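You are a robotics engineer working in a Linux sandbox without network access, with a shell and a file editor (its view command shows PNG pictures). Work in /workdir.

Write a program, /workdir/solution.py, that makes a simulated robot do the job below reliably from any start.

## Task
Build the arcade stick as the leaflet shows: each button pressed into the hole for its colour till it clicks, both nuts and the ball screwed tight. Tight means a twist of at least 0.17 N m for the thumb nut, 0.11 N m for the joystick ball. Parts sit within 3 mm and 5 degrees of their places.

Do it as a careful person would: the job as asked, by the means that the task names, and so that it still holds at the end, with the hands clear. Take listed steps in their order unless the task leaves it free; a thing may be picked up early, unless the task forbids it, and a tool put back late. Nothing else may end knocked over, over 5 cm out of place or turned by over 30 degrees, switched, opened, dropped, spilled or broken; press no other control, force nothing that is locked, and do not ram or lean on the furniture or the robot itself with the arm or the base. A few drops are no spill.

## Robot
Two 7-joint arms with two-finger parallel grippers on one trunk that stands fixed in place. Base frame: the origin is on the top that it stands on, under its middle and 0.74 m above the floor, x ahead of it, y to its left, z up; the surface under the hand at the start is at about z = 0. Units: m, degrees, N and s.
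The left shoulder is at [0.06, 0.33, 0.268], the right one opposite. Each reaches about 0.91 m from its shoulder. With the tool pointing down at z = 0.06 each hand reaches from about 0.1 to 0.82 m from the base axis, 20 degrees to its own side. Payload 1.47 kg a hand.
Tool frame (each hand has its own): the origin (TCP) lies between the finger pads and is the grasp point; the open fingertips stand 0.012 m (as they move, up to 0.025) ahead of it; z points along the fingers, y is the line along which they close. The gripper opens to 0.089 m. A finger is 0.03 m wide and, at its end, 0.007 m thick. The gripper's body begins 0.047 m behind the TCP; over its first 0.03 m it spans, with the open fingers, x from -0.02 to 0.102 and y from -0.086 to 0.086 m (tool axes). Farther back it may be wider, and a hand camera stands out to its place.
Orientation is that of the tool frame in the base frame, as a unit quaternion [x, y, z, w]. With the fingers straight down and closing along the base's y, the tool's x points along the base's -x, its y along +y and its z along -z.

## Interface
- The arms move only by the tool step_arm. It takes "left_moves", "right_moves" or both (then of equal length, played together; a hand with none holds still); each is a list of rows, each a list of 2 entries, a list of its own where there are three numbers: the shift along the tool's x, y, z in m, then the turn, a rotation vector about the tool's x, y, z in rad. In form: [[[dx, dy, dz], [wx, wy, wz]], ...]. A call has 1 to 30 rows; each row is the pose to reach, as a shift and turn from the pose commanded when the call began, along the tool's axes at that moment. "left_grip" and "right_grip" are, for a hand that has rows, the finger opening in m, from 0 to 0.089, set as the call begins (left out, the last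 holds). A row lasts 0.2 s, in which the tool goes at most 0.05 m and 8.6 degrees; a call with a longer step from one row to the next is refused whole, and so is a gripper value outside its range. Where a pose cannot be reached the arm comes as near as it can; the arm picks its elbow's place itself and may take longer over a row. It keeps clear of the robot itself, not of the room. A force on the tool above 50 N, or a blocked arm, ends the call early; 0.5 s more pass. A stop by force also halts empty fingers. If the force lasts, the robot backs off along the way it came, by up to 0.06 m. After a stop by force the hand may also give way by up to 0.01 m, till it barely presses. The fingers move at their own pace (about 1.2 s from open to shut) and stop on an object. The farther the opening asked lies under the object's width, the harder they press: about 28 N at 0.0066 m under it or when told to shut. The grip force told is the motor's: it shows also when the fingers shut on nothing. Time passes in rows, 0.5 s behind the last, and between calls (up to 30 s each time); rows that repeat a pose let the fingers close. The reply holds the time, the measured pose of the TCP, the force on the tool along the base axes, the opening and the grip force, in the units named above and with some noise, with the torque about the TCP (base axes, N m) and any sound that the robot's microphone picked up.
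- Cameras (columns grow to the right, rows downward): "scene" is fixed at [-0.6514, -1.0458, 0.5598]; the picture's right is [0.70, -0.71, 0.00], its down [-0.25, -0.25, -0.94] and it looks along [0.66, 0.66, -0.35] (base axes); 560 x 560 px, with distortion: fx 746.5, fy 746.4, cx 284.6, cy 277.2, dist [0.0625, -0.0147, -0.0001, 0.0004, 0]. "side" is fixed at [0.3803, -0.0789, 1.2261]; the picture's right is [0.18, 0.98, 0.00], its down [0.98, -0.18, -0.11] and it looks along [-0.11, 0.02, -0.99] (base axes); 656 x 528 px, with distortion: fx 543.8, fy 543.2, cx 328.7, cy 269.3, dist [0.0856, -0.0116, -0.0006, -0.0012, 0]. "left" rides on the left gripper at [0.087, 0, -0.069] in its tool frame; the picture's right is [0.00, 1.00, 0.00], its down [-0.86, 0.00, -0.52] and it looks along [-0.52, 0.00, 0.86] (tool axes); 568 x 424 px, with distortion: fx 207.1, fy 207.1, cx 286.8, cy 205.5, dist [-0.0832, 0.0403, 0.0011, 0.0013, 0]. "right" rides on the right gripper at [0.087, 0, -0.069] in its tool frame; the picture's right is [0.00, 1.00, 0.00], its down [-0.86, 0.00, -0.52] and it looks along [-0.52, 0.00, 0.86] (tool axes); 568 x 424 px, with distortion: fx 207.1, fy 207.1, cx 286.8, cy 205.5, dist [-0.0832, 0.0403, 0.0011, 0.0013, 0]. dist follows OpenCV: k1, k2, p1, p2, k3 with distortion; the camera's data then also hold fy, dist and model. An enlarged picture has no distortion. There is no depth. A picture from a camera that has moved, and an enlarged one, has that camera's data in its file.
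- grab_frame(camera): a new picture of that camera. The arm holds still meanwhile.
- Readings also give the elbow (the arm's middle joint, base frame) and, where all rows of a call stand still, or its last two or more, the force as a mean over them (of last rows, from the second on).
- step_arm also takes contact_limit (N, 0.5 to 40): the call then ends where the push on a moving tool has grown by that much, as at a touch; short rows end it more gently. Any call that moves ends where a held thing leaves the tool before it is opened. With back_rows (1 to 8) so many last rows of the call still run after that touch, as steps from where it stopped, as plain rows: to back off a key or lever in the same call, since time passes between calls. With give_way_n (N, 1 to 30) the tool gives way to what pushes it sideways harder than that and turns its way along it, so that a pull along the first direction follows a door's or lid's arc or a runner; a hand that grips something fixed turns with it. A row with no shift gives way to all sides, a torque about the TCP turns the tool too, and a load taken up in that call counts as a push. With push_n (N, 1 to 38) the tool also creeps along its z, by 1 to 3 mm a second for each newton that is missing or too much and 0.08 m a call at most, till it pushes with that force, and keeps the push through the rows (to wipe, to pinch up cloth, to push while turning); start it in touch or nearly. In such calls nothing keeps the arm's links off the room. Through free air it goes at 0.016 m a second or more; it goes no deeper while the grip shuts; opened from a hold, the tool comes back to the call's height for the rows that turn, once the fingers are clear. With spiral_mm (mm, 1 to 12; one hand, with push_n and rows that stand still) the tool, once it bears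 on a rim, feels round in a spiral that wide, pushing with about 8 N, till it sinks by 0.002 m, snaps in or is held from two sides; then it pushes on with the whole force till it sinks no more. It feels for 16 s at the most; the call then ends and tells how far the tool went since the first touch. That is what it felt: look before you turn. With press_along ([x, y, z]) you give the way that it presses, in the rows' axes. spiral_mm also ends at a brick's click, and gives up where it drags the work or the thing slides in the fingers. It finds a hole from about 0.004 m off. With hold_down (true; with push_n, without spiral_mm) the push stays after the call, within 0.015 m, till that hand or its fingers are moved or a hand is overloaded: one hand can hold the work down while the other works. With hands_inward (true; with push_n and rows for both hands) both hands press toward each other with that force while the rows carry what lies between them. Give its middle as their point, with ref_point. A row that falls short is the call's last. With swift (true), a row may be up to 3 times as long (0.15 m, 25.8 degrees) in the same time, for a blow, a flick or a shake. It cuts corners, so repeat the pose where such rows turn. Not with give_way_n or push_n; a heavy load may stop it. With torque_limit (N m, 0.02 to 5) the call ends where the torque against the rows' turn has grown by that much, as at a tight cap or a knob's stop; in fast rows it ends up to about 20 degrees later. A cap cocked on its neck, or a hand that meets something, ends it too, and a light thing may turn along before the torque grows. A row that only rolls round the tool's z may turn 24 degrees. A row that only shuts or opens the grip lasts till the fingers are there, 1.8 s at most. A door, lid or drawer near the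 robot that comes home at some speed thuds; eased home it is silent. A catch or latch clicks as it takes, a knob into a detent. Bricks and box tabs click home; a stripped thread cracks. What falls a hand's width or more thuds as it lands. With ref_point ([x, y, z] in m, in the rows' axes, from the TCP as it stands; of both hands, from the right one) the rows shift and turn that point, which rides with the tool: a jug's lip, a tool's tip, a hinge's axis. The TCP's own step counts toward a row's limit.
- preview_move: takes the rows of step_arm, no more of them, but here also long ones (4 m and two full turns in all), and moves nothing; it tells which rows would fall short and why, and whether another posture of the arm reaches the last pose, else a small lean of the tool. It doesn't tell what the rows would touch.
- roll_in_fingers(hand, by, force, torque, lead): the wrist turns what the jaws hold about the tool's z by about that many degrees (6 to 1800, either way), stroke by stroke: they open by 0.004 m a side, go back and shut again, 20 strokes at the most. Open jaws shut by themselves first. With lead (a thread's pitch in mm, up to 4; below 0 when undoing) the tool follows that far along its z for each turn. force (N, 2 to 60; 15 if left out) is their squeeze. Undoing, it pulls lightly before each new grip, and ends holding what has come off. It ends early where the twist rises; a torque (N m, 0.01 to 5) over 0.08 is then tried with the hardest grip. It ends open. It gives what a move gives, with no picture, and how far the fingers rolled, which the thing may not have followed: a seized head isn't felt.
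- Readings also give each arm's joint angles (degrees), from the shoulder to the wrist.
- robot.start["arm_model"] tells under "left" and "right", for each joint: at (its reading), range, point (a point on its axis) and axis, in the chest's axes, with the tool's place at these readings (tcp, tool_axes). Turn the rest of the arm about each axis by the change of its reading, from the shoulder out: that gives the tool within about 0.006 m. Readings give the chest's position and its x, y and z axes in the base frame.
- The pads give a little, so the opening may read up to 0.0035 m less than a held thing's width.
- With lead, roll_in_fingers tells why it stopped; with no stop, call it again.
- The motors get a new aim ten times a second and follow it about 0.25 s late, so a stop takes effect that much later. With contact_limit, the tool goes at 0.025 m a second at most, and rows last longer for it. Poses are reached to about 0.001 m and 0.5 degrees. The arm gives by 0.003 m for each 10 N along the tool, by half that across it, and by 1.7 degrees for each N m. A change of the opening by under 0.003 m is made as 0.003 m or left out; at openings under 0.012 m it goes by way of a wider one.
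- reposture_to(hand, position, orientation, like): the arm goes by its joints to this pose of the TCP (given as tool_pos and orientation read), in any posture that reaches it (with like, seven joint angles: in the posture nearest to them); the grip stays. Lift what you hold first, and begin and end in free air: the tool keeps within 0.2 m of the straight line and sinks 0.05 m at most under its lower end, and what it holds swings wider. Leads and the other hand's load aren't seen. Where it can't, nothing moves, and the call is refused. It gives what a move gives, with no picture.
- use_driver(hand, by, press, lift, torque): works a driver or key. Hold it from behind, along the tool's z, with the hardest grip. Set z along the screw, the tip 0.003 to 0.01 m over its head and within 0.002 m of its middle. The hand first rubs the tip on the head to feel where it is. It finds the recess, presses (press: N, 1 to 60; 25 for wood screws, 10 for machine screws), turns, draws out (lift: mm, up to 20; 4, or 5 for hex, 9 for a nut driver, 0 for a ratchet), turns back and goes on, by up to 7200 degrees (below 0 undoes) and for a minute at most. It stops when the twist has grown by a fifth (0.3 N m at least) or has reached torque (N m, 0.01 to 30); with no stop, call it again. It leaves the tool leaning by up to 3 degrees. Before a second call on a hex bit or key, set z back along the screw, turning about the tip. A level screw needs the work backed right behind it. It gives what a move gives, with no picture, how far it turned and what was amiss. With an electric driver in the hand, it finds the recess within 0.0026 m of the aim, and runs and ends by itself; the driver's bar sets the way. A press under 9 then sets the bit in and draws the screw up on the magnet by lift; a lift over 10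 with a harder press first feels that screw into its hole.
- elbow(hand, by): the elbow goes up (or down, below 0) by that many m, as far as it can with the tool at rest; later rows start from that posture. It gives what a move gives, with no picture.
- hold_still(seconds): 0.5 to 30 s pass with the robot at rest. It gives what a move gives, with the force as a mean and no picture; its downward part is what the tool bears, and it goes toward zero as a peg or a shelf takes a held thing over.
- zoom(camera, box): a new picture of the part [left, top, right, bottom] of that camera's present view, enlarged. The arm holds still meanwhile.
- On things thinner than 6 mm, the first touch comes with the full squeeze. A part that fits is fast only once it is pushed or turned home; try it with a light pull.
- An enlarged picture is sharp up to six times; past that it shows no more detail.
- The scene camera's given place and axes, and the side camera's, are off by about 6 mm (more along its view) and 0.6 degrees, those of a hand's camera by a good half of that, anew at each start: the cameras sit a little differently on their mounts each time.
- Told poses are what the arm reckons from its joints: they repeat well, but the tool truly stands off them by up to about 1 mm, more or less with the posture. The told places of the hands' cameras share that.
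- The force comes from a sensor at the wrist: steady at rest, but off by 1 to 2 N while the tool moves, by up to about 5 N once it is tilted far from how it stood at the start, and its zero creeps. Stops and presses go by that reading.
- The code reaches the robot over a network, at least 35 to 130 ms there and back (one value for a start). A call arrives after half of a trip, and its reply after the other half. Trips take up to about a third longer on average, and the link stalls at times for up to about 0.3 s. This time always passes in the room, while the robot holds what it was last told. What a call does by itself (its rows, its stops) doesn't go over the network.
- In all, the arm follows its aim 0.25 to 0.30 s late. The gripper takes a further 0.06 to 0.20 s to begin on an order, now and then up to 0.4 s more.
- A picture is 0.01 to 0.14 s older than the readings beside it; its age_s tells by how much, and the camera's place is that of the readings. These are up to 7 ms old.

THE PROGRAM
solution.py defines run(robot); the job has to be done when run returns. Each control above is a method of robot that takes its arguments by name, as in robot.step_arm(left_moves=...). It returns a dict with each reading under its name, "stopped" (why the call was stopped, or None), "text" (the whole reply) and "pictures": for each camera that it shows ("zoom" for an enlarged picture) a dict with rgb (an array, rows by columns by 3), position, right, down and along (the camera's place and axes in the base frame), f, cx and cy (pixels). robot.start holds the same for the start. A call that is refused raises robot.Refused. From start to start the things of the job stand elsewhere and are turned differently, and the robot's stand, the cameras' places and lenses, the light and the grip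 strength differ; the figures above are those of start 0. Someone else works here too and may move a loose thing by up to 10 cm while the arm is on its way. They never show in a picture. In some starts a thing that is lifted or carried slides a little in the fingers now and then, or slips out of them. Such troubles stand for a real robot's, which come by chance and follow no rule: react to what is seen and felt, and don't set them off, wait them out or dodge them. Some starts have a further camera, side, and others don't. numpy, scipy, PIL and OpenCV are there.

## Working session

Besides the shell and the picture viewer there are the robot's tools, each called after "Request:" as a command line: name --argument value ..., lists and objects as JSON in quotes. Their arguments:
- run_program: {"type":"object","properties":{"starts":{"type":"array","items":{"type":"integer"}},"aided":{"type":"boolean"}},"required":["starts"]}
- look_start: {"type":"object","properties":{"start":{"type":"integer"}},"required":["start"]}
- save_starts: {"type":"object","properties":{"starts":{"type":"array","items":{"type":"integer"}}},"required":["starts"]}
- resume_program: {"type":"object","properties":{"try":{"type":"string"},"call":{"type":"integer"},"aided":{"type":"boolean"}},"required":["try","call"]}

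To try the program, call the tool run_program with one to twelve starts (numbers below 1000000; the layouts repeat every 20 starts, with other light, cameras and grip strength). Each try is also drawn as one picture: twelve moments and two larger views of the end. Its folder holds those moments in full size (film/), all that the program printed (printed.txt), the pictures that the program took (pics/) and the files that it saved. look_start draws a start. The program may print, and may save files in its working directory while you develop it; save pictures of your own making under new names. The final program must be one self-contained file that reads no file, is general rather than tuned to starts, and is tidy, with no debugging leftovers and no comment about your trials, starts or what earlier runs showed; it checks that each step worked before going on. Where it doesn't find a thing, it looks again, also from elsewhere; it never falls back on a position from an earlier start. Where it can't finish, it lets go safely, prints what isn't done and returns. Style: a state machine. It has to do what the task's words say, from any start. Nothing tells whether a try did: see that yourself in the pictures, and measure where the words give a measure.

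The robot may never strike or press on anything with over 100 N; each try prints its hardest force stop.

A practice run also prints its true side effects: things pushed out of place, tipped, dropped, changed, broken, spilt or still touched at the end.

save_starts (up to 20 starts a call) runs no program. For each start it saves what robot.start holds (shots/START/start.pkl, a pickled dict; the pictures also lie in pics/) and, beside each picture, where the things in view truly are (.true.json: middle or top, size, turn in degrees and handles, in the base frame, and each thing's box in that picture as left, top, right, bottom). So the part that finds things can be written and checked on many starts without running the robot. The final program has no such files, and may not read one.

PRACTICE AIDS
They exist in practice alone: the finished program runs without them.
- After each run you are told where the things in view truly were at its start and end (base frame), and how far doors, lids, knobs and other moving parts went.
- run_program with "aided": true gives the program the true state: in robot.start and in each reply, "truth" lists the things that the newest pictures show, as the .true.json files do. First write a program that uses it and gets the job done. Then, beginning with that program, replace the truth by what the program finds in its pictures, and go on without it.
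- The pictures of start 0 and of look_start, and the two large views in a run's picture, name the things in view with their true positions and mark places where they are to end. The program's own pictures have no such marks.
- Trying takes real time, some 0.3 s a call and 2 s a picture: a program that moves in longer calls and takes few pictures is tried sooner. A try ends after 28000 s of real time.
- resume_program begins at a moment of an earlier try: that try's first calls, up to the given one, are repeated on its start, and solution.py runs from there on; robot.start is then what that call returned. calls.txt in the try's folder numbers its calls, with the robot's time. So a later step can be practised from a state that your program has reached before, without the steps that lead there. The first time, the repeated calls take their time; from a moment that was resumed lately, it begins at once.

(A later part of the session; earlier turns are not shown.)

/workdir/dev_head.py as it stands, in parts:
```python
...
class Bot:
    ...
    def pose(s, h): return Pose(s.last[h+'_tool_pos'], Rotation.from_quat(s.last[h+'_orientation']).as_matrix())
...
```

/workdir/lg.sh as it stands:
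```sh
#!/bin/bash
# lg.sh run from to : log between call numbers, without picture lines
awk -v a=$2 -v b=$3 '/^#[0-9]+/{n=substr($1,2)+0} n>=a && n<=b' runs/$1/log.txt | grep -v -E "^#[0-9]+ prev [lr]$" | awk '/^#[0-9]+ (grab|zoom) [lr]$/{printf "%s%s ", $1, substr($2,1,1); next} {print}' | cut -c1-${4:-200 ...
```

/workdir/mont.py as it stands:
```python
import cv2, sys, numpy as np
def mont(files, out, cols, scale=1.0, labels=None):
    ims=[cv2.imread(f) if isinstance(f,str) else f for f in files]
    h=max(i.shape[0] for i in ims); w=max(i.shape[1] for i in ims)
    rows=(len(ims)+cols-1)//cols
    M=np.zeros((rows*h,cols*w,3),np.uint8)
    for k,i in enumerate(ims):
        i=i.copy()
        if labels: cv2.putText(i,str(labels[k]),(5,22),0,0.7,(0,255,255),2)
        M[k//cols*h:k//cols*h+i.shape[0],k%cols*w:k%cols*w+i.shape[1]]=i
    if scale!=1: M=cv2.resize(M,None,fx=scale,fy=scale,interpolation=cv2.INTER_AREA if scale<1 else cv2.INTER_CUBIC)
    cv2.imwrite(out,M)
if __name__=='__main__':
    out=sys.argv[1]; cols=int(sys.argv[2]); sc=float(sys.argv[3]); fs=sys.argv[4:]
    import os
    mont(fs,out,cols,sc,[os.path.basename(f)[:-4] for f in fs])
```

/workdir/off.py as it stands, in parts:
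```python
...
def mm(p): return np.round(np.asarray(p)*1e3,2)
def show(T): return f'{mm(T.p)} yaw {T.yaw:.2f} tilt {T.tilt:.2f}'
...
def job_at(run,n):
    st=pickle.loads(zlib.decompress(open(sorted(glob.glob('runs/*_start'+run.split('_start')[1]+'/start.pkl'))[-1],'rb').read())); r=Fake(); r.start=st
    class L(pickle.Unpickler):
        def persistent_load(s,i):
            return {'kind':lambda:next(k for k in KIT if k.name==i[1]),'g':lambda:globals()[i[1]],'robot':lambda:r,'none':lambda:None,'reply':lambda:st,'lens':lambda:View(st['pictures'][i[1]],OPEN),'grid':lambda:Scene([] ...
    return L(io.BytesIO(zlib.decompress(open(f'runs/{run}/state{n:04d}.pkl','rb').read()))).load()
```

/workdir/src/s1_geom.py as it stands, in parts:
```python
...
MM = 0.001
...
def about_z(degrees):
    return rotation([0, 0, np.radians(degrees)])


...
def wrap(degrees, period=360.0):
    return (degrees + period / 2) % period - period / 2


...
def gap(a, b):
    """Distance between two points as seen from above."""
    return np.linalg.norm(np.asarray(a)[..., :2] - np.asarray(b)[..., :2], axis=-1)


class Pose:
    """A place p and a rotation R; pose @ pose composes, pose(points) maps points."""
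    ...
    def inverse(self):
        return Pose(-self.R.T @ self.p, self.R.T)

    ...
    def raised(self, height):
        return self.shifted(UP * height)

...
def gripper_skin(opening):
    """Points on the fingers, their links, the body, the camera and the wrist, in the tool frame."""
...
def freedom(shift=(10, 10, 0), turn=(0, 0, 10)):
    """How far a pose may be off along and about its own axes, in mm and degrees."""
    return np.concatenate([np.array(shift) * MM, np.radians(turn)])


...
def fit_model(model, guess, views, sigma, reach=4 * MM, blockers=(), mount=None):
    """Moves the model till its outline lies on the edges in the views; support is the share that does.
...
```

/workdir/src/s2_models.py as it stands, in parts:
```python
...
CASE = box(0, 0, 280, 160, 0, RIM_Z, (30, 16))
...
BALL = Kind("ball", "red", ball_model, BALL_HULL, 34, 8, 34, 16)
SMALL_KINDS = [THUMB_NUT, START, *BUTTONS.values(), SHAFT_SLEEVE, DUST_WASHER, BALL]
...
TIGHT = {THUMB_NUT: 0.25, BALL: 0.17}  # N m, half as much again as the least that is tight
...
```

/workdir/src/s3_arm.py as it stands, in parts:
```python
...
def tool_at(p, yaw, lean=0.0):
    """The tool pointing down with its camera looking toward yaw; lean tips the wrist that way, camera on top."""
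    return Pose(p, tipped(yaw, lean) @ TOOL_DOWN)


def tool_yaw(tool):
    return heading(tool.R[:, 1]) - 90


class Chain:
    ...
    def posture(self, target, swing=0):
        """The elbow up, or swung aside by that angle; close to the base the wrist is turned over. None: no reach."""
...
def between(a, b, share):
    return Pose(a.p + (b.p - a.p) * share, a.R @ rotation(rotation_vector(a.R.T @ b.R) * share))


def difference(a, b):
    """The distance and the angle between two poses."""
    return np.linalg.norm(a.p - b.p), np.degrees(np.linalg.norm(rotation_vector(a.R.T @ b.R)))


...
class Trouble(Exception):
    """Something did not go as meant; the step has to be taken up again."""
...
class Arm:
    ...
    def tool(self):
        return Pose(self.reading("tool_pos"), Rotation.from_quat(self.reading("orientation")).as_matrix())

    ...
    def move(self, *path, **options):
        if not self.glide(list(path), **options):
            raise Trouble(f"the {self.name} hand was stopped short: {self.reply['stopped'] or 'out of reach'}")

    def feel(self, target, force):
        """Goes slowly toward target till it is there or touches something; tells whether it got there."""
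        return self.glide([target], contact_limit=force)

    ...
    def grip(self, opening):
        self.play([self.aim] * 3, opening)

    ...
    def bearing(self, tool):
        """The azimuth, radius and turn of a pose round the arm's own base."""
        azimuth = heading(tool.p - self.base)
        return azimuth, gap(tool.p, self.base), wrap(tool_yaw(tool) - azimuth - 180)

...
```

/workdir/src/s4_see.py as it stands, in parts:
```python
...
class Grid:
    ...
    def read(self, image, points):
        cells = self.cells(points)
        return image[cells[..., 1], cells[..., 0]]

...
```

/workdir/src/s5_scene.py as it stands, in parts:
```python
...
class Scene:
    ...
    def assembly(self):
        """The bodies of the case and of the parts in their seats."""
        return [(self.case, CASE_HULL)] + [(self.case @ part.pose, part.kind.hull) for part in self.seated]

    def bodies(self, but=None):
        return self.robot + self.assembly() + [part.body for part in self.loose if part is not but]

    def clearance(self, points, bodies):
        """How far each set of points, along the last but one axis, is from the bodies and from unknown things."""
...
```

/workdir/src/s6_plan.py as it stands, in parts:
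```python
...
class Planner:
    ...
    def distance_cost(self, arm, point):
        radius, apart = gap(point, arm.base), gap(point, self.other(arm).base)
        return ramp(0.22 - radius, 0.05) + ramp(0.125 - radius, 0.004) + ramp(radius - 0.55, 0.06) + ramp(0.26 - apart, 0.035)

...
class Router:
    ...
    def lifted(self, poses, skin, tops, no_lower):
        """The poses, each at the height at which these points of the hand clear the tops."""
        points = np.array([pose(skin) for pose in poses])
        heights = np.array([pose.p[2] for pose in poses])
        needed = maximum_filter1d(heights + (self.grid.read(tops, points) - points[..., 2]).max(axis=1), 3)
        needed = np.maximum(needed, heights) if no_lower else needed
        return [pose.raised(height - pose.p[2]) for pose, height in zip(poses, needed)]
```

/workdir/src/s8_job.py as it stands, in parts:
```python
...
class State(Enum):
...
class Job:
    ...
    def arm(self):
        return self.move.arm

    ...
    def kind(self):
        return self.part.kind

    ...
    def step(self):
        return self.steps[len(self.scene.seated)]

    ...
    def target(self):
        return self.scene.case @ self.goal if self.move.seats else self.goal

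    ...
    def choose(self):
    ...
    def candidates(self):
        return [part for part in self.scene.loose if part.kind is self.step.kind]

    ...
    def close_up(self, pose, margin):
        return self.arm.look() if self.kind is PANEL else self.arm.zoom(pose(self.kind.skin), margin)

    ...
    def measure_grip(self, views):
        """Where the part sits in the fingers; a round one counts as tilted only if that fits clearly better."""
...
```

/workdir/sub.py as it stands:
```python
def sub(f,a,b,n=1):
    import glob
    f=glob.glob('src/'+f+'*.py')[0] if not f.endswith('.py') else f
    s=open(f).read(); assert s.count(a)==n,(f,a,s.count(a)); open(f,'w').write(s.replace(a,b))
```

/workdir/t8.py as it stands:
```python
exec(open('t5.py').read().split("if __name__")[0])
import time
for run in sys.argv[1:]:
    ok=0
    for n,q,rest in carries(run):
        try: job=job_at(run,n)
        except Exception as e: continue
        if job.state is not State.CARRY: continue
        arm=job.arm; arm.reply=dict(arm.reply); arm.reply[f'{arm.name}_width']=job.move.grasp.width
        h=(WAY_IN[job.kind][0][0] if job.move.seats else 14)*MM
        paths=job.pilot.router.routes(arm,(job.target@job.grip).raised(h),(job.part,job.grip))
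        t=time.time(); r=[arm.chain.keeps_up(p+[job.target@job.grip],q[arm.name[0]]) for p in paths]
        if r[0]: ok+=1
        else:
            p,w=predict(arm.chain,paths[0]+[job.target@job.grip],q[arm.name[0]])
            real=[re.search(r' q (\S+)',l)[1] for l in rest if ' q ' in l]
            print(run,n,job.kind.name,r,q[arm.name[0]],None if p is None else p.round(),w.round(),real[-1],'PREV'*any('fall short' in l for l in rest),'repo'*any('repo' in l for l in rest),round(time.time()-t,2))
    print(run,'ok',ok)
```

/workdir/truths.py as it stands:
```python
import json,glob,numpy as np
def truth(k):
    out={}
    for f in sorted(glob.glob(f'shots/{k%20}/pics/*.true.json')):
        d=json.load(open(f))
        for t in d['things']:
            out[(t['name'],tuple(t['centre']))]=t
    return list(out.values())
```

View /workdir/my/a.png

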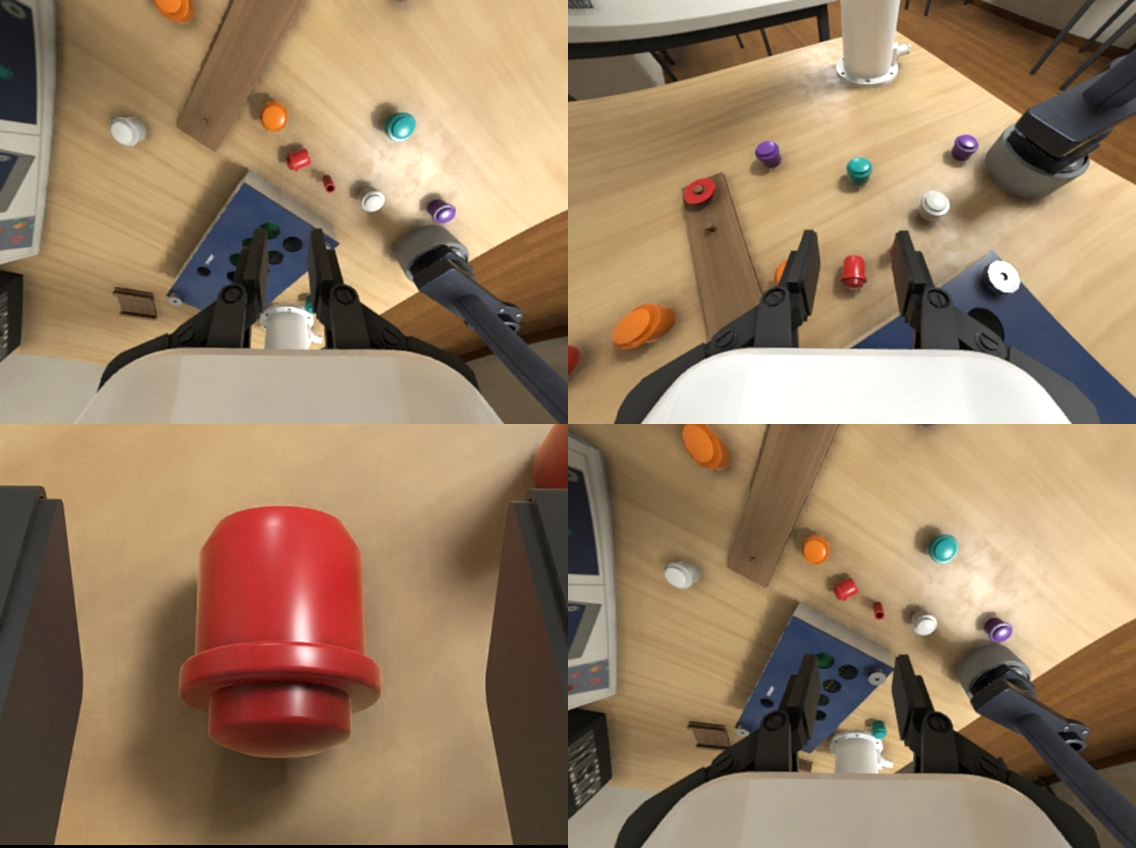

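```bash
cd /workdir && python3 - <<'E'
from sub import sub
sub('s5','''        return self.robot + self.assembly() + [part.body for part in self.loose if part is not but]''',
'''        closed = [(self.case, [CASE])] if self.covered else []
        return self.robot + self.assembly() + closed + [part.body for part in self.loose if part is not but]''')
sub('s6','''self.lifted(self.sweep(arm, end, knots), skin''','''self.lifted(self.sweep(arm, arm.aim, end, knots), skin''')
sub('s6','''    @staticmethod
    def sweep(arm, end, knots):
        """Poses at short steps along the knots; a tool that leans far turns the short way."""
        start = arm.aim
        (azimuth0, _, turn0), (azimuth1, _, turn1) = arm.bearing(start), arm.bearing(end)
        if start.R[2, 2] > -0.8:
            turn1 = turn0 + azimuth0 - azimuth1 + wrap(tool_yaw(end) - tool_yaw(start))
        leans = [Pose(R=about_z(-tool_yaw(pose)) @ pose.R) for pose in (start, end)]
''','''    def sweep(self, arm, start, end, knots):
        """Poses at short steps along the knots.

        A tool that changes its lean points down on the way; one that keeps leaning far turns the short way."""
        leans = [Pose(R=about_z(-tool_yaw(pose)) @ pose.R) for pose in (start, end)]
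        if difference(*leans)[1] > 20:
            first, last = (tool_at(pose.p, tool_yaw(pose)) for pose in (start, end))
            return ([between(start, first, k / 6) for k in range(6)] + self.sweep(arm, first, last, knots)
                    + [between(last, end, k / 6) for k in range(1, 7)])
        (azimuth0, _, turn0), (azimuth1, _, turn1) = arm.bearing(start), arm.bearing(end)
        if start.R[2, 2] > -0.8:
            turn1 = turn0 + azimuth0 - azimuth1 + wrap(tool_yaw(end) - tool_yaw(start))
''')
E
python3 t8.py 034_start86; ./lg.sh 034_start89 645 790 200 | grep -v "^#[0-9]*g #\|>> add\|^#[0-9]*z" | cut -c1-190
```

```text
034_start86 402 start button [False, False, False] [ -80.   80.   52.  119. -161.  -38.   45.] None [14. 28. 38.] -78,79,50,118,-157,-38,41 PREV  0.01
034_start86 408 start button [False, False, False] [ -78.   78.   51.  119. -157.  -38.   41.] [ -58.   90.   46.   87. -162.  -66.   44.] [ 8.  0. 38.] -76,78,49,118,-154,-39,37   0.0
034_start86 ok 21
#645 1092s step r  p 252.9,-237.1,82.7 q 17,-44,14,178,12,44,4 F -0,1,2 w 24.1/28 
== PRESS after #645 foot [ 0.4 -0.1  0.4]
#646 1094s step r push_n=14 give_way_n=3 p 253.0,-237.0,82.5 q 17,-44,14,179,13,44,4 F -0,-0,11 w 24.1/28 
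#647 1095s step r  p 252.3,-237.7,82.7 q 17,-44,14,179,13,44,4 F 2,2,2 w 24.1/28 
#648 1097s step r push_n=22 give_way_n=3 p 252.6,-237.4,81.3 q 17,-43,14,178,13,44,3 F -0,-1,20 w 24.1/27 heard: snap
#649 1098s step r  p 251.8,-238.4,81.4 q 17,-44,14,179,13,44,3 F 5,7,1 w 24.1/28 
== CHECK after #649 foot [ 1.7  0.7 -0.9]
#650 1100s step r grip=0.0314 p 251.8,-238.3,81.3 q 17,-44,14,179,13,44,3 F -0,1,1 w 31.6/0 
#651 1102s step r  p 249.3,-240.4,125.1 q 16,-53,12,174,11,58,3 F -0,1,1 w 31.6/0 
== CHOOSE after #652 
== APPROACH after #652 purple button right cost 3.5 seats True swing 0.0 from [ 225.3 -437.3   -3.7] yaw -90.0 tilt 0.0 to [ 267.8 -276.4   29.4] yaw -165.6 tilt 0.0
#654 1106s step r  p 297.2,-217.8,199.4 q 13,-43,12,157,8,65,4 F -0,1,1 w 31.6/0 
#655 1108s step r grip=0.044 p 297.2,-217.8,199.3 q 13,-43,12,157,8,65,4 F 0,1,1 w 43.5/0 
#656 1112s repo r  p 225.7,-437.4,199.7 q -110,-45,48,147,-147,-70,5 F 0,0,1 w 43.5/0 
#658 1114s step r  p 226.0,-437.0,136.1 q -112,-40,56,154,-141,-58,4 F 0,1,1 w 43.5/0 
== LOCATE after #658 
!! TROUBLE locate the purple button is not where it was
== RECOVER after #660 
#661 1117s step r  p 225.8,-437.1,141.3 q -112,-40,55,153,-142,-59,4 F -0,0,1 w 43.5/0 
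== CHOOSE after #661 
== APPROACH after #661 purple button right cost 6.7 seats False swing 0.0 from [ 133.6 -251.8   -1.6] yaw -75.0 tilt 0.0 to [ 110. -120.    0.] yaw -105.6 tilt 0.0
#663 1120s step r  p 278.6,-471.7,200.4 q -121,-37,63,135,-145,-68,12 F -0,1,1 w 43.5/0 
#664 1121s step r grip=0.053 p 278.5,-471.7,200.4 q -121,-37,63,135,-145,-68,12 F -0,1,1 w 52.8/0 
#665 1126s repo r  p 225.4,-129.6,200.3 q 65,-21,2,143,-18,83,-32 F 0,1,0 w 52.8/0 
#666 prev r right hand would fall short: row 10 (row 10: the arm would meet the robot's body; short by 0.07 m and 0.0 degrees; no clear posture reaches the last pose from here; it does with 
#667 prev r right hand would fall short: row 11 (row 11: the arm would meet the robot's body; short by 0.07 m and 0.0 degrees; no clear posture reaches the last pose from here; it does with 
#668 1128s repo r  p 131.7,-243.4,199.9 q 57,-58,20,163,-3,97,-41 F 0,1,1 w 52.8/0 
#669 prev r right hand would fall short: row 3 (row 3: the arm would meet the robot's body; short by 0.07 m and 0.0 degrees; no clear posture reaches the last pose from here; it does with th
#670 prev r right hand would fall short: row 17 (row 17: the arm would meet the robot's body; short by 0.07 m and 0.0 degrees; no clear posture reaches the last pose from here; it does with 
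!! TROUBLE approach the right arm finds no way to its place
== RECOVER after #670 
#671 1129s step r  p 131.5,-243.5,205.1 q 56,-58,20,162,-3,98,-41 F 0,1,0 w 52.8/0 
== CHOOSE after #671 
== APPROACH after #671 purple button left cost 8.5 seats False swing 0.0 from [ 133.6 -251.8   -1.6] yaw 105.0 tilt 0.0 to [130. -80.   0.] yaw 89.4 tilt 0.0
#673 1133s step r  p 225.7,-129.8,204.8 q 44,-23,20,142,-12,82,-39 F 0,1,1 w 52.8/0 
#674 1136s repo r  p 220.3,-675.2,330.8 q -66,-19,1,119,0,80,-1 F 0,0,1 w 52.8/0 
#675 reposture_to left REFUSED it found no way there; nothing moved
#676 1140s repo l  p 112.8,-97.4,199.3 q 98,-6,-1,170,27,-45,-9 F 0,-0,-1 w 54.8/0 
#677 prev l left hand would fall short: row 9 (row 9: the arm would meet the robot's body; short by 0.063 m and 0.0 degrees; no clear posture reaches the last pose from here; it does with th
#678 prev l left hand would fall short: row 13 (row 13: the arm would meet the robot's body; short by 0.063 m and 0.0 degrees; no clear posture reaches the last pose from here; it does with 
!! TROUBLE approach the left arm finds no way to its place
== RECOVER after #678 
#679 1141s step l  p 112.2,-97.4,205.1 q 98,-8,-0,170,29,-44,-10 F 0,-0,-1 w 54.8/0 
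== CHOOSE after #679 
== APPROACH after #679 purple button right cost 10.7 seats False swing 0.0 from [ 133.6 -251.8   -1.6] yaw -75.0 tilt 0.0 to [ 110. -120.    0.] yaw -105.6 tilt 0.0
#680 1145s repo l  p 437.9,292.4,329.9 q 6,-19,0,120,-0,80,0 F 0,0,-0 w 54.8/0 
#681 1149s repo r  p 225.5,-129.5,199.8 q 65,-21,2,143,-18,82,-33 F 0,1,0 w 52.8/0 
#682 prev r right hand would fall short: row 10 (row 10: the arm would meet the robot's body; short by 0.07 m and 0.0 degrees; no clear posture reaches the last pose from here; it does with 
#683 prev r right hand would fall short: row 11 (row 11: the arm would meet the robot's body; short by 0.07 m and 0.0 degrees; no clear posture reaches the last pose from here; it does with 
#684 1150s repo r  p 131.7,-244.1,200.1 q 57,-58,20,163,-3,97,-41 F 0,1,0 w 52.8/0 
#685 prev r right hand would fall short: row 3 (row 3: the arm would meet the robot's body; short by 0.07 m and 0.0 degrees; no clear posture reaches the last pose from here; it does with th
#686 prev r right hand would fall short: row 17 (row 17: the arm would meet the robot's body; short by 0.07 m and 0.0 degrees; no clear posture reaches the last pose from here; it does with 
!! TROUBLE approach the right arm finds no way to its place
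== RECOVER after #686 
#687 1152s step r  p 131.8,-244.1,205.1 q 56,-58,19,162,-3,98,-41 F 0,1,0 w 52.8/0 
== CHOOSE after #687 
== APPROACH after #687 purple button left cost 12.5 seats False swing 0.0 from [ 133.6 -251.8   -1.6] yaw 105.0 tilt 0.0 to [130. -80.   0.] yaw 89.4 tilt 0.0
#689 1155s step r  p 226.1,-129.1,204.7 q 45,-23,20,142,-12,82,-39 F -0,1,0 w 52.8/0 
#690 1159s repo r  p 221.0,-674.6,329.9 q -66,-19,1,120,0,80,-0 F 0,0,1 w 52.8/0 
#691 reposture_to left REFUSED it found no way there; nothing moved
#692 1162s repo l  p 112.4,-97.3,200.1 q 98,-7,-1,170,28,-45,-9 F 0,-0,-0 w 54.8/0 
#693 prev l left hand would fall short: row 9 (row 9: the arm would meet the robot's body; short by 0.063 m and 0.0 degrees; no clear posture reaches the last pose from here; it does with th
#694 prev l left hand would fall short: row 13 (row 13: the arm would meet the robot's body; short by 0.063 m and 0.0 degrees; no clear posture reaches the last pose from here; it does with 
!! TROUBLE approach the left arm finds no way to its place
== RECOVER after #694 
#695 1164s step l  p 112.8,-97.1,204.8 q 98,-8,-0,170,29,-44,-10 F 0,-0,-1 w 54.8/0 
== CHOOSE after #695 
== APPROACH after #695 purple button right cost 12.5 seats False swing 0.0 from [ 133.6 -251.8   -1.6] yaw -135.0 tilt 0.0 to [ 110. -120.    0.] yaw -105.6 tilt 0.0
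#696 1169s repo l  p 438.2,291.9,330.2 q 6,-19,0,119,0,80,-0 F 0,-0,-0 w 54.8/0 
#697 1172s repo r  p 238.9,-140.5,199.9 q 44,-13,2,134,1,88,1 F -0,0,0 w 52.8/0 
#699 1175s step r  p 139.5,-245.8,125.9 q 44,-39,2,167,2,82,-0 F -0,1,0 w 52.8/0 
== LOCATE after #699 
#708 1183s step r lim=8 p 140.9,-245.7,71.0 q 45,-28,1,172,1,67,0 F -0,1,0 w 52.8/0 
== PICK after #709 
#710 1185s step r lim=6 p 141.5,-244.9,41.2 q 44,-20,2,173,1,57,0 F 0,1,0 w 52.8/0 stopped in row 3 (right hand): TOUCH
!! TROUBLE pick the fingers met something on their way to the purple button
== RECOVER after #710 
#711 1187s step r  p 141.6,-245.3,101.7 q 44,-35,2,169,1,75,-0 F 0,1,0 w 52.8/0 
== SEARCH after #711 
#713 1189s step r  p 240.4,-141.9,199.0 q 43,-13,2,135,1,88,0 F -0,0,0 w 52.8/0 
#714 1192s repo r  p 220.5,-674.8,330.6 q -66,-19,1,119,0,80,-0 F -0,1,0 w 52.8/0 
#715 reposture_to left REFUSED it found no way there; nothing moved
#716 reposture_to left REFUSED it found no way there; nothing moved
#717 reposture_to left REFUSED it found no way there; nothing moved
#718 1194s repo l  p 438.2,291.9,330.2 q 6,-19,0,119,0,80,-0 F 0,-0,-0 w 54.8/0 
#719 1197s repo r  p 291.1,-54.1,330.3 q 49,-41,1,143,1,56,-1 F -0,0,1 w 52.8/0 
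#740 1234s repo l  p 152.4,-17.8,330.2 q 73,-41,2,143,1,56,-1 F 0,-0,-1 w 54.8/0 
== CHOOSE after #742 
== APPROACH after #742 purple button right cost 13.1 seats False swing 0.0 from [ 133.5 -252.    -1.8] yaw -105.0 tilt 0.0 to [ 110. -120.    0.] yaw -105.6 tilt 0.0
#743 1242s repo l  p 438.6,293.3,330.0 q 6,-19,0,120,0,80,-0 F 0,-0,-0 w 54.8/0 
#744 1245s repo r  p 232.0,-134.6,200.0 q 55,-15,2,136,-9,87,-16 F -0,1,0 w 52.8/0 
#746 1248s step r  p 136.3,-243.9,125.8 q 58,-41,5,168,-4,82,-13 F 0,1,0 w 52.8/0 
== LOCATE after #746 
#752 1255s step r lim=8 p 138.3,-243.0,71.1 q 56,-30,5,173,-5,67,-11 F 0,1,0 w 52.8/0 
== PICK after #753 
#754 1257s step r lim=6 p 137.8,-242.5,37.4 q 56,-20,6,174,-6,56,-10 F -0,1,1 w 52.8/0 
#755 1259s step r grip=0.0 p 137.8,-242.5,37.4 q 56,-21,6,174,-6,56,-10 F -0,1,1 w 33.1/28 
#756 1260s step r lim=12 p 138.7,-242.3,44.6 q 56,-22,6,174,-6,58,-10 F -0,1,0 w 33.1/28 
>>  fit measure_grip purple button [ 136.9 -245.7    8.7] yaw -105.1 tilt 6.9 moved [-5.1 -0.9  2. ] sup 0.20 n 14
!! TROUBLE pick the purple button doesn't sit in the fingers as it should
== RECOVER after #757 foot [118.9  60.6   6.8]
#758 1262s step r lim=8 p 138.3,-242.3,50.6 q 56,-24,6,174,-6,60,-10 F -0,0,0 w 33.1/28 
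== CARRY after #758 
#760 1266s step r  p 116.4,-114.1,51.4 q 58,-4,8,154,13,58,12 F -0,1,0 w 33.1/28 
== SET_DOWN after #760 
#761 1268s step r lim=4 p 116.8,-113.3,37.4 q 58,-1,9,155,13,55,11 F -0,0,1 w 33.1/27 stopped in row 2 (right hand): TOUCH
#762 1269s step r grip=0.0401 p 116.8,-113.3,37.4 q 58,-1,9,155,13,55,11 F -0,0,0 w 39.7/0 
#763 1271s step r  p 116.7,-113.5,82.6 q 57,-9,9,153,13,65,12 F -0,0,0 w 39.7/0 
== SEARCH after #763 
#765 1273s step r  p 125.8,-78.5,200.4 q 56,-16,9,137,12,87,16 F -0,1,-0 w 39.7/0 
#766 1274s repo r  p 121.2,-77.2,200.0 q 75,-43,1,157,1,65,-1 F -0,0,1 w 39.7/0 
== CHOOSE after #768 
== APPROACH after #768 purple button right cost 2.3 seats True swing 0.0 from [ 111.5 -120.8   -0.9] yaw -120.0 tilt 0.0 to [ 267.8 -276.4   29.4] yaw -165.6 tilt 0.0
#769 1280s step r grip=0.044 p 121.2,-77.1,199.9 q 75,-43,2,157,1,65,-1 F -0,0,1 w 43.5/0 
#770 1282s repo r  p 122.2,-77.8,199.6 q 74,-43,2,157,2,65,15 F -0,0,0 w 43.5/0 
#772 1283s step r  p 111.6,-121.0,139.2 q 74,-51,2,172,2,60,14 F -1,1,1 w 43.5/0 
== LOCATE after #772 
#775 1289s step r lim=8 p 111.6,-120.3,84.8 q 74,-42,3,177,3,44,14 F -1,0,1 w 43.5/0 
== PICK after #776 
#777 1291s step r lim=6 p 111.5,-120.8,48.9 q 74,-31,3,180,4,32,14 F -0,1,1 w 43.5/0 
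#778 1293s step r grip=0.0 p 111.5,-120.5,49.3 q 74,-31,3,179,4,32,14 F -0,0,1 w 24.4/28 
#779 1294s step r lim=12 p 111.3,-120.2,56.0 q 74,-34,3,179,4,34,14 F -0,0,1 w 24.4/28 
>>  fit measure_grip purple button [ 111.9 -120.8    4.6] yaw -119.9 tilt 0.8 moved [ 0.3  1.  -1.5] sup 0.77 n 41
== CARRY after #780 
#782 1298s step r  p 258.5,-216.1,115.7 q 40,-44,-12,172,-10,52,12 F -0,1,1 w 0.0/22 stopped in row 13 (right hand): the held thing left the tool
!! TROUBLE carry the right hand was stopped short: stopped in row 13 (right hand): the held thing left the tool; the commanded pose is now the measured one
== RECOVER after #782 foot [ -5.6 -60.   35. ]
#783 1300s step r grip=0.0314 p 258.3,-216.7,115.5 q 39,-44,-12,172,-10,52,12 F -0,1,1 w 30.7/0 
#784 1301s step r  p 257.9,-216.2,140.5 q 40,-48,-11,170,-9,58,12 F -1,0,1 w 30.7/0 
== SEARCH after #784 
#786 1303s step r  p 285.8,-200.8,200.4 q 41,-43,-10,157,-7,66,11 F -1,0,1 w 30.7/0 
#787 1304s repo r  p 286.3,-201.5,199.9 q 29,-43,0,157,0,65,-0 F -0,1,1 w 30.7/0 
== CHOOSE after #790 
== APPROACH after #790 purple button right cost 2.3 seats True swing 0.0 from [ 227.7 -182.5   49.3] yaw -150.0 tilt 0.0 to [ 267.8 -276.4   29.4] yaw -165.6 tilt 0.0
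```

```bash
cd /workdir && python3 - <<'E'
from sub import sub
sub('s6','sum(4.0 for distance','sum(10.0 for distance')
sub('s7','''self.pilot.planner.distance_cost(arm, place) + arm.parked)''','''gap(arm.base, place) + 0.1 * arm.parked)''')
sub('s8','''        guess, kind = self.held, self.kind
        if kind in SMALL_KINDS:
            guess = self.arm.tool @ Pose(self.grip.p, self.move.grasp.tool.R).inverse()
            fit = fit_model(kind.model, guess, views, freedom((4, 0.7, 3), (0, 0, 0)), 5 * MM)
            if kind is not BALL:
                tilted = fit_model(kind.model, self.held, views, freedom((4, 0.7, 3), (0, 8, 0)), 5 * MM)''',
'''        guess, kind, blockers = self.held, self.kind, self.scene.assembly()
        if kind in SMALL_KINDS:
            guess = self.arm.tool @ Pose(self.grip.p, self.move.grasp.tool.R).inverse()
            fit = fit_model(kind.model, guess, views, freedom((4, 0.7, 3), (0, 0, 0)), 5 * MM, blockers)
            if kind is not BALL:
                tilted = fit_model(kind.model, self.held, views, freedom((4, 0.7, 3), (0, 8, 0)), 5 * MM, blockers)''')
sub('s8','''freedom((4, 4, 4), (3, 3, 3)), 5 * MM)''','''freedom((4, 4, 4), (3, 3, 3)), 5 * MM, blockers)''')
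sub('s8','''        if not arm.feel(arm.aim.raised((7 if self.kind in SMALL_KINDS else 12) * MM), 12):
            raise Trouble(f"the {self.kind.name} does not come up")
        self.grip, self.tries, self.detours, grasp.width = grasp.tool, 0, 0, arm.width
        self.measure_grip([self.close_up(self.held, 12 * MM)])
''','''        came_up = arm.feel(arm.aim.raised((7 if self.kind in SMALL_KINDS else 12) * MM), 12)
        on_thread = self.kind in TIGHT and self.move.seats and gap(self.part.pose.p, self.target.p) < 5 * MM
        if not came_up and not on_thread:
            raise Trouble(f"the {self.kind.name} does not come up")
        self.grip, self.tries, self.detours, grasp.width = grasp.tool, 0, 0, arm.width
        if not came_up:
            return State.TIGHTEN
        self.measure_grip([self.close_up(self.held, 12 * MM)])
''')
sub('s8','PATIENCE = 10','PATIENCE = 14')
E
cat > t9.py <<'E'
exec(open('off.py').read())
import sys,time
run=sys.argv[1]
for n in map(int,sys.argv[2:]):
    j=job_at(run,n); j.planner.failed=[]; print('case',show(j.scene.case),j.step.kind.name,[show(p.pose) for p in j.candidates()])
    for k in range(4):
        t=time.time(); keep={id(p):p.pose for p in j.scene.loose}
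        try: s=j.choose()
        except Trouble as e: print(e); break
        m=j.move; a=m.arm; T=m.start@m.grasp.tool; G=m.goal@m.grasp.tool
        f=lambda T: f'{mm(T.p).round()} turn {a.bearing(T)[2]:.0f} lean {180-T.tilt:.0f} q {np.round(a.chain.posture(T,m.grasp.swing))} clr {mm(j.scene.clearance(T(gripper_skin(m.grasp.opening))[None],j.scene.bodies(but=j.part))).ravel().round()}'
        print(f'{time.time()-t:.1f}s',a.name,f'{m.cost:.1f}',m.seats,f(T),'\n        ->',f(G))
        j.planner.failed.append((a,T))
        for p in j.scene.loose: p.pose=keep[id(p)]
E
python3 t9.py 034_start89 661; python3 t9.py 034_start86 384;  grep -n "^== CHOOSE\|TROUBLE\|== APPROACH" runs/034_start85/log.txt | tail -32 | cut -c1-200
```

```text
case [ 288.07 -253.58    0.39] yaw -90.57 tilt 0.00 purple button ['[ 133.61 -251.84   -1.57] yaw 0.00 tilt 0.00']
0.7s right 6.7 False [ 131. -243.   36.] turn 54 lean 30 q [ 76. -27.   0. 179. -17.  56. -16.] clr [  8. 103.] 
        -> [ 112. -112.   38.] turn -2 lean 30 q [ 76.   1.   0. 152.   1.  57.   1.] clr [23. 96.]
0.7s left 8.5 False [ 130. -237.   30.] turn 8 lean 60 q [ 89.  47.   0. 134.  14. -60.   0.] clr [11. 92.] 
        -> [130. -65.  31.] turn -11 lean 60 q [ 68.  47.   0. 161. -20. -87. -11.] clr [ 19. 112.]
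0.7s right 13.3 False [ 136. -243.   36.] turn 26 lean 30 q [ 61. -21.   0. 175.  -8.  56.  -8.] clr [ -2. 115.] 
        -> [ 112. -112.   38.] turn -2 lean 30 q [ 76.   1.   0. 152.   1.  57.   1.] clr [23. 96.]
0.7s left 14.9 False [ 129. -244.   36.] turn -157 lean 30 q [ 80.  29.   0. 119. -72.  10. -91.] clr [ 1. 78.] 
        -> [138. -76.  38.] turn 109 lean 30 q [ 69.  12.   0. 141.  56.  37.  50.] clr [ 14. 151.]
case [247.96 198.91  -0.31] yaw -90.01 tilt 0.00 start button ['[273.88  -5.87   8.63] yaw 40.11 tilt 84.25']
0.8s left 12.5 False [286.  13.  30.] turn 113 lean 0 q [ 55.   8.   0. 146.  -0.  26. 113.] clr [  2. 111.] 
        -> [450. 259.  25.] turn -80 lean 84 q [ -24.   46.    0.  120.   65.   90. -167.] clr [55. 42.]
0.8s right 15.3 False [286.  13.  30.] turn 2 lean 0 q [ 57.  11.   0. 141.   0.  27.  -2.] clr [  2. 111.] 
        -> [420. 163.  25.] turn 66 lean 84 q [  31.   60.    0.   90.   88.   85. -149.] clr [ 2. 11.]
0.8s left 18.7 False [281.   6.  28.] turn 114 lean 25 q [ 65.  17.   0. 132. -28.  49. 146.] clr [ 8. 95.] 
        -> [451. 244.  32.] turn 89 lean 19 q [ 19.  12.   0. 140. -35.  35. 126.] clr [53. 42.]
0.8s left 19.2 False [286.  13.  30.] turn -67 lean 0 q [ 55.   8.   0. 146.  -0.  26. -67.] clr [  2. 106.] 
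        -> [447. 228.  33.] turn 92 lean 6 q [ 16.  10.   0. 143. -12.  28. 104.] clr [51. 46.]
899:== APPROACH after #625 teal button right cost 10.7 seats False swing 0.0 from [ 127.4 -241.5   -1.7] yaw -135.0 tilt 0.0 to [430. -80.   0.] yaw -76.2 tilt 0.0
914:!! TROUBLE locate the teal button is not where it was
925:== CHOOSE after #643 
926:== APPROACH after #643 teal button right cost 12.2 seats False swing 0.0 from [ 128.  -241.1   -2.1] yaw -60.0 tilt 0.0 to [430. -80.   0.] yaw -76.2 tilt 0.0
933:!! TROUBLE approach the right arm finds no way to its place
936:== CHOOSE after #650 
937:== APPROACH after #650 teal button left cost 13.1 seats False swing 0.0 from [ 128.  -241.1   -2.1] yaw -135.0 tilt 0.0 to [430. -80.   0.] yaw -91.2 tilt 0.0
953:!! TROUBLE locate the teal button is not where it was
965:== CHOOSE after #670 
966:== APPROACH after #670 teal button left cost 14.0 seats False swing 0.0 from [ 128.2 -240.9   -1.9] yaw 135.0 tilt 0.0 to [430. -80.   0.] yaw 73.8 tilt 0.0
970:!! TROUBLE approach the left arm finds no way to its place
973:== CHOOSE after #674 
974:== APPROACH after #674 teal button left cost 14.7 seats False swing 0.0 from [ 128.2 -240.9   -1.9] yaw 30.0 tilt 0.0 to [430. -80.   0.] yaw 73.8 tilt 0.0
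987:!! TROUBLE pick the fingers met something on their way to the teal button
999:== CHOOSE after #690 
1000:== APPROACH after #690 teal button right cost 15.2 seats False swing 0.0 from [ 128.4 -240.8   -1.9] yaw -135.0 tilt 0.0 to [430. -80.   0.] yaw -76.2 tilt 0.0
1012:!! TROUBLE locate the teal button is not where it was
1023:== CHOOSE after #705 
1024:== APPROACH after #705 teal button right cost 15.6 seats False swing 0.0 from [ 128.3 -241.1   -2.2] yaw -60.0 tilt 0.0 to [430. -80.   0.] yaw -76.2 tilt 0.0
1031:!! TROUBLE approach the right arm finds no way to its place
1034:== CHOOSE after #712 
1035:== APPROACH after #712 teal button right cost 15.7 seats False swing 0.0 from [ 128.3 -241.1   -2.2] yaw 165.0 tilt 0.0 to [430. -80.   0.] yaw -76.2 tilt 0.0
1044:!! TROUBLE approach the right arm finds no way to its place
1047:== CHOOSE after #721 
1048:== APPROACH after #721 teal button left cost 16.0 seats False swing 0.0 from [ 128.3 -241.1   -2.2] yaw -60.0 tilt 0.0 to [430. -80.   0.] yaw -91.2 tilt 0.0
1056:!! TROUBLE approach the left arm finds no way to its place
1059:== CHOOSE after #729 
1060:== APPROACH after #729 teal button right cost 16.5 seats False swing 0.0 from [ 128.3 -241.1   -2.2] yaw -90.0 tilt 0.0 to [430. -80.   0.] yaw -76.2 tilt 0.0
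1073:!! TROUBLE locate the right hand was stopped short: stopped in row 3 (right hand): the force on the tool changed by as much as was asked; the commanded pose now lies on the row's line, as far alo
1076:== CHOOSE after #740 
1077:== APPROACH after #740 teal button left cost 17.2 seats False swing 0.0 from [ 128.3 -241.1   -2.2] yaw -135.0 tilt 0.0 to [430. -80.   0.] yaw -91.2 tilt 0.0
1092:!! TROUBLE locate the teal button is not where it was
```

```bash
cd /workdir && python3 t9.py 034_start85 625;  ./lg.sh 034_start85 625 643 170; grep -n "teal" runs/034_start85/log.txt | grep add | head -5; cat shots/5/*scene*.true.json 2>/dev/null | head -c 100; python3 - <<'E'
from truths import truth
import numpy as np
for s in range(20):
    T=truth(s)
    out=[]
    for k,v in (T.items() if isinstance(T,dict) else []):
        try:
            p=np.array(v['middle'] if 'middle' in v else v['top'])
        except Exception as e: continue
        r=min(np.hypot(p[0]-.06,p[1]-.33),np.hypot(p[0]-.06,p[1]+.33))
        if r<.15: out.append((k[:14],round(r*1e3)))
    print(s,out)
E
```

```text
case [ 246.46 -102.14   -0.01] yaw -91.22 tilt 0.00 teal button ['[ 127.36 -241.54   -1.69] yaw 0.00 tilt 0.00']
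0.7s left 13.7 False [ 117. -231.   30.] turn 39 lean 60 q [  96.   32.    0.  124. -112.   47.  153.] clr [-1. 76.] 
        -> [434. -65.  31.] turn -60 lean 60 q [  29.   35.    0.  117.   85.   58. -148.] clr [41. 27.]
0.7s right 16.7 False [ 123. -234.   36.] turn 63 lean 30 q [ 85. -28.   0. 180. -20.  55. -19.] clr [ -3. 122.] 
        -> [428. -72.  38.] turn 69 lean 30 q [ 46.  25.   0. 118. -30.  58. -37.] clr [23. 50.]
0.7s left 18.3 False [ 124. -235.   37.] turn 24 lean 25 q [ 82.  27.   0. 122. -51.  12.  70.] clr [ -2. 138.] 
        -> [425. -75.  39.] turn 2 lean 25 q [ 45.  24.   0. 133. -17.  -2.  16.] clr [27. 46.]
0.6s left 20.1 False [ 134. -243.   37.] turn -112 lean 25 q [  75.   44.    0.   86.   24.   65. -133.] clr [ -2. 157.] 
        -> [425. -75.  39.] turn 2 lean 25 q [ 45.  24.   0. 133. -17.  -2.  16.] clr [27. 46.]
#625z >>  fit check purple button [ 258.1 -202.    30.2] yaw -106.2 tilt 0.0 moved [ 0.6 -0.1  1.2] sup 0.83 n 48
== CHOOSE after #625 
== APPROACH after #625 teal button right cost 10.7 seats False swing 0.0 from [ 127.4 -241.5   -1.7] yaw -135.0 tilt 0.0 to [430. -80.   0.] yaw -76.2 tilt 0.0
#627 1094s step r  p 278.6,-188.5,200.0 q 16,-43,15,156,11,67,-51 F 0,-0,-0 w 31.3/0 
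#628 1095s step r grip=0.053 p 278.5,-188.5,199.9 q 16,-43,15,156,11,67,-51 F 0,-0,-0 w 53.2/0 
#629 1097s repo r  p 219.4,-124.2,200.0 q 49,-13,1,135,2,88,4 F 0,0,0 w 53.2/0 
#631 1100s step r  p 133.5,-235.2,126.1 q 48,-38,1,167,2,81,2 F 0,0,-0 w 53.2/0 
== LOCATE after #631 
#632g #633z #634z >>  fit locate teal button [ 130.  -241.4   -2.2] yaw -135.0 tilt 0.0 moved [-2.   1.8 -0.5] sup 0.65 n 53
#635 1105s step r lim=8 p 136.0,-235.6,70.4 q 48,-27,1,171,2,66,2 F 0,0,0 w 53.2/0 
#636z >>  fit locate teal button [ 130.3 -240.8   -1.4] yaw -135.0 tilt 0.0 moved [-0.6 -0.2  0.7] sup 0.40 n 68
!! TROUBLE locate the teal button is not where it was
== RECOVER after #636 
#637 1107s step r  p 135.9,-235.4,130.8 q 48,-38,-0,166,2,82,3 F 0,0,-0 w 53.2/0 
== SEARCH after #637 
#639 1110s step r  p 222.8,-127.2,199.7 q 48,-13,1,135,2,88,3 F 1,0,-0 w 53.2/0 
#640 1111s repo r  p 217.6,-123.4,199.5 q 51,-43,1,157,1,65,-1 F 0,-0,-0 w 53.2/0 
#641g #642z >>  add teal button [ 128.  -241.1   -2.1] yaw 0.0 tilt 0.0
#643z == CHOOSE after #643 
== APPROACH after #643 teal button right cost 12.2 seats False swing 0.0 from [ 128.  -241.1   -2.1] yaw -60.0 tilt 0.0 to [430. -80.   0.] yaw -76.2 tilt 0.0
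44:>>  add teal button [ 127.4 -241.5   -1.7] yaw 0.0 tilt 0.0
63:>>  add teal button [ 373.6 -196.9   -1. ] yaw 0.0 tilt 0.0
923:>>  add teal button [ 128.  -241.1   -2.1] yaw 0.0 tilt 0.0
963:>>  add teal button [ 128.2 -240.9   -1.9] yaw 0.0 tilt 0.0
997:>>  add teal button [ 128.4 -240.8   -1.9] yaw 0.0 tilt 0.0
0 []
1 []
2 []
3 []
4 []
5 []
6 []
7 []
8 []
9 []
10 []
11 []
12 []
13 []
14 []
15 []
16 []
17 []
18 []
19 []
```

```bash
cd /workdir && cat t3.py; cat truths.py
```

```text
exec(open('off.py').read())
import time,sys
class FakeRobot: start=pickle.load(open('shots/5/start.pkl','rb'))
NAMES={'circuit board':BOARD,'joystick unit':JOYSTICK,'button panel':PANEL,'shaft sleeve':SHAFT_SLEEVE,'dust washer':DUST_WASHER,'thumb nut':THUMB_NUT,'start button':START,
 **{f'{h} arcade button':BUTTONS[h.replace('white','grey')] for h in('orange','teal','purple','white')}}
def world(k):
    arms=[Arm(FakeRobot,h) for h in('left','right')]; sc=Scene([a.base for a in arms]); sc.case=C20[k]
    xy=sc.grid.xy; cy=sc.case.p[1]; sc.heights[:]=0; sc.votes[(xy[...,0]>-.06)&(np.abs(xy[...,1]-cy)<.7)&(xy[...,0]<.8)]=1
    leaf=(xy[...,0]>sc.case.p[0]+.3)&(np.abs(xy[...,1]-cy+.04)<.21); sc.heights[leaf]=.2
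    for t in truth(k):
        kind=NAMES[t['name']]; z=t['foot_top_z'][1] if kind is PANEL else .01 if kind is BOARD else t['foot_top_z'][0]
        sc.loose.append(Part(kind,flat(*t['centre'][:2],z,t['yaw'])))
    return arms,sc,Planner(arms,sc)
if __name__=='__main__':
  for k in map(int,sys.argv[1:]):
    arms,sc,pl=world(k); t0=time.time(); out=[]
    for step in leaflet_steps(['orange','teal','grey','purple','teal','purple','orange','grey'])[:-1]:
        s=''
        for n in range(3):
            c=[(pl.plan(p,sc.case@step.pose),p) for p in sc.loose if p.kind is step.kind]; c=[x for x in c if x[0]]
            if not c: s+='NONE'; break
            m,p=min(c,key=lambda x:x[0].cost); T0,T1=m.start@m.grasp.tool,m.goal@m.grasp.tool
            s+=f"{m.arm.name[0]}{'' if m.seats else '*'}{m.cost:.0f}"+(f"[{m.arm.bearing(T0)[2]:.0f},{m.arm.bearing(T1)[2]:.0f},w{m.grasp.width*1e3:.0f}]" if p.kind is PANEL else '')+('/' if not m.grasp.can_seat else '')
            if m.seats: sc.loose.remove(p); break
            p.pose=m.goal
        sc.seated.append(step); out.append(step.kind.name[:3]+':'+s)
    print(k,f'{time.time()-t0:.0f}s',*out,flush=True)
import json,glob,numpy as np
def truth(k):
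    out={}
    for f in sorted(glob.glob(f'shots/{k%20}/pics/*.true.json')):
        d=json.load(open(f))
        for t in d['things']:
            out[(t['name'],tuple(t['centre']))]=t
    return list(out.values())
```

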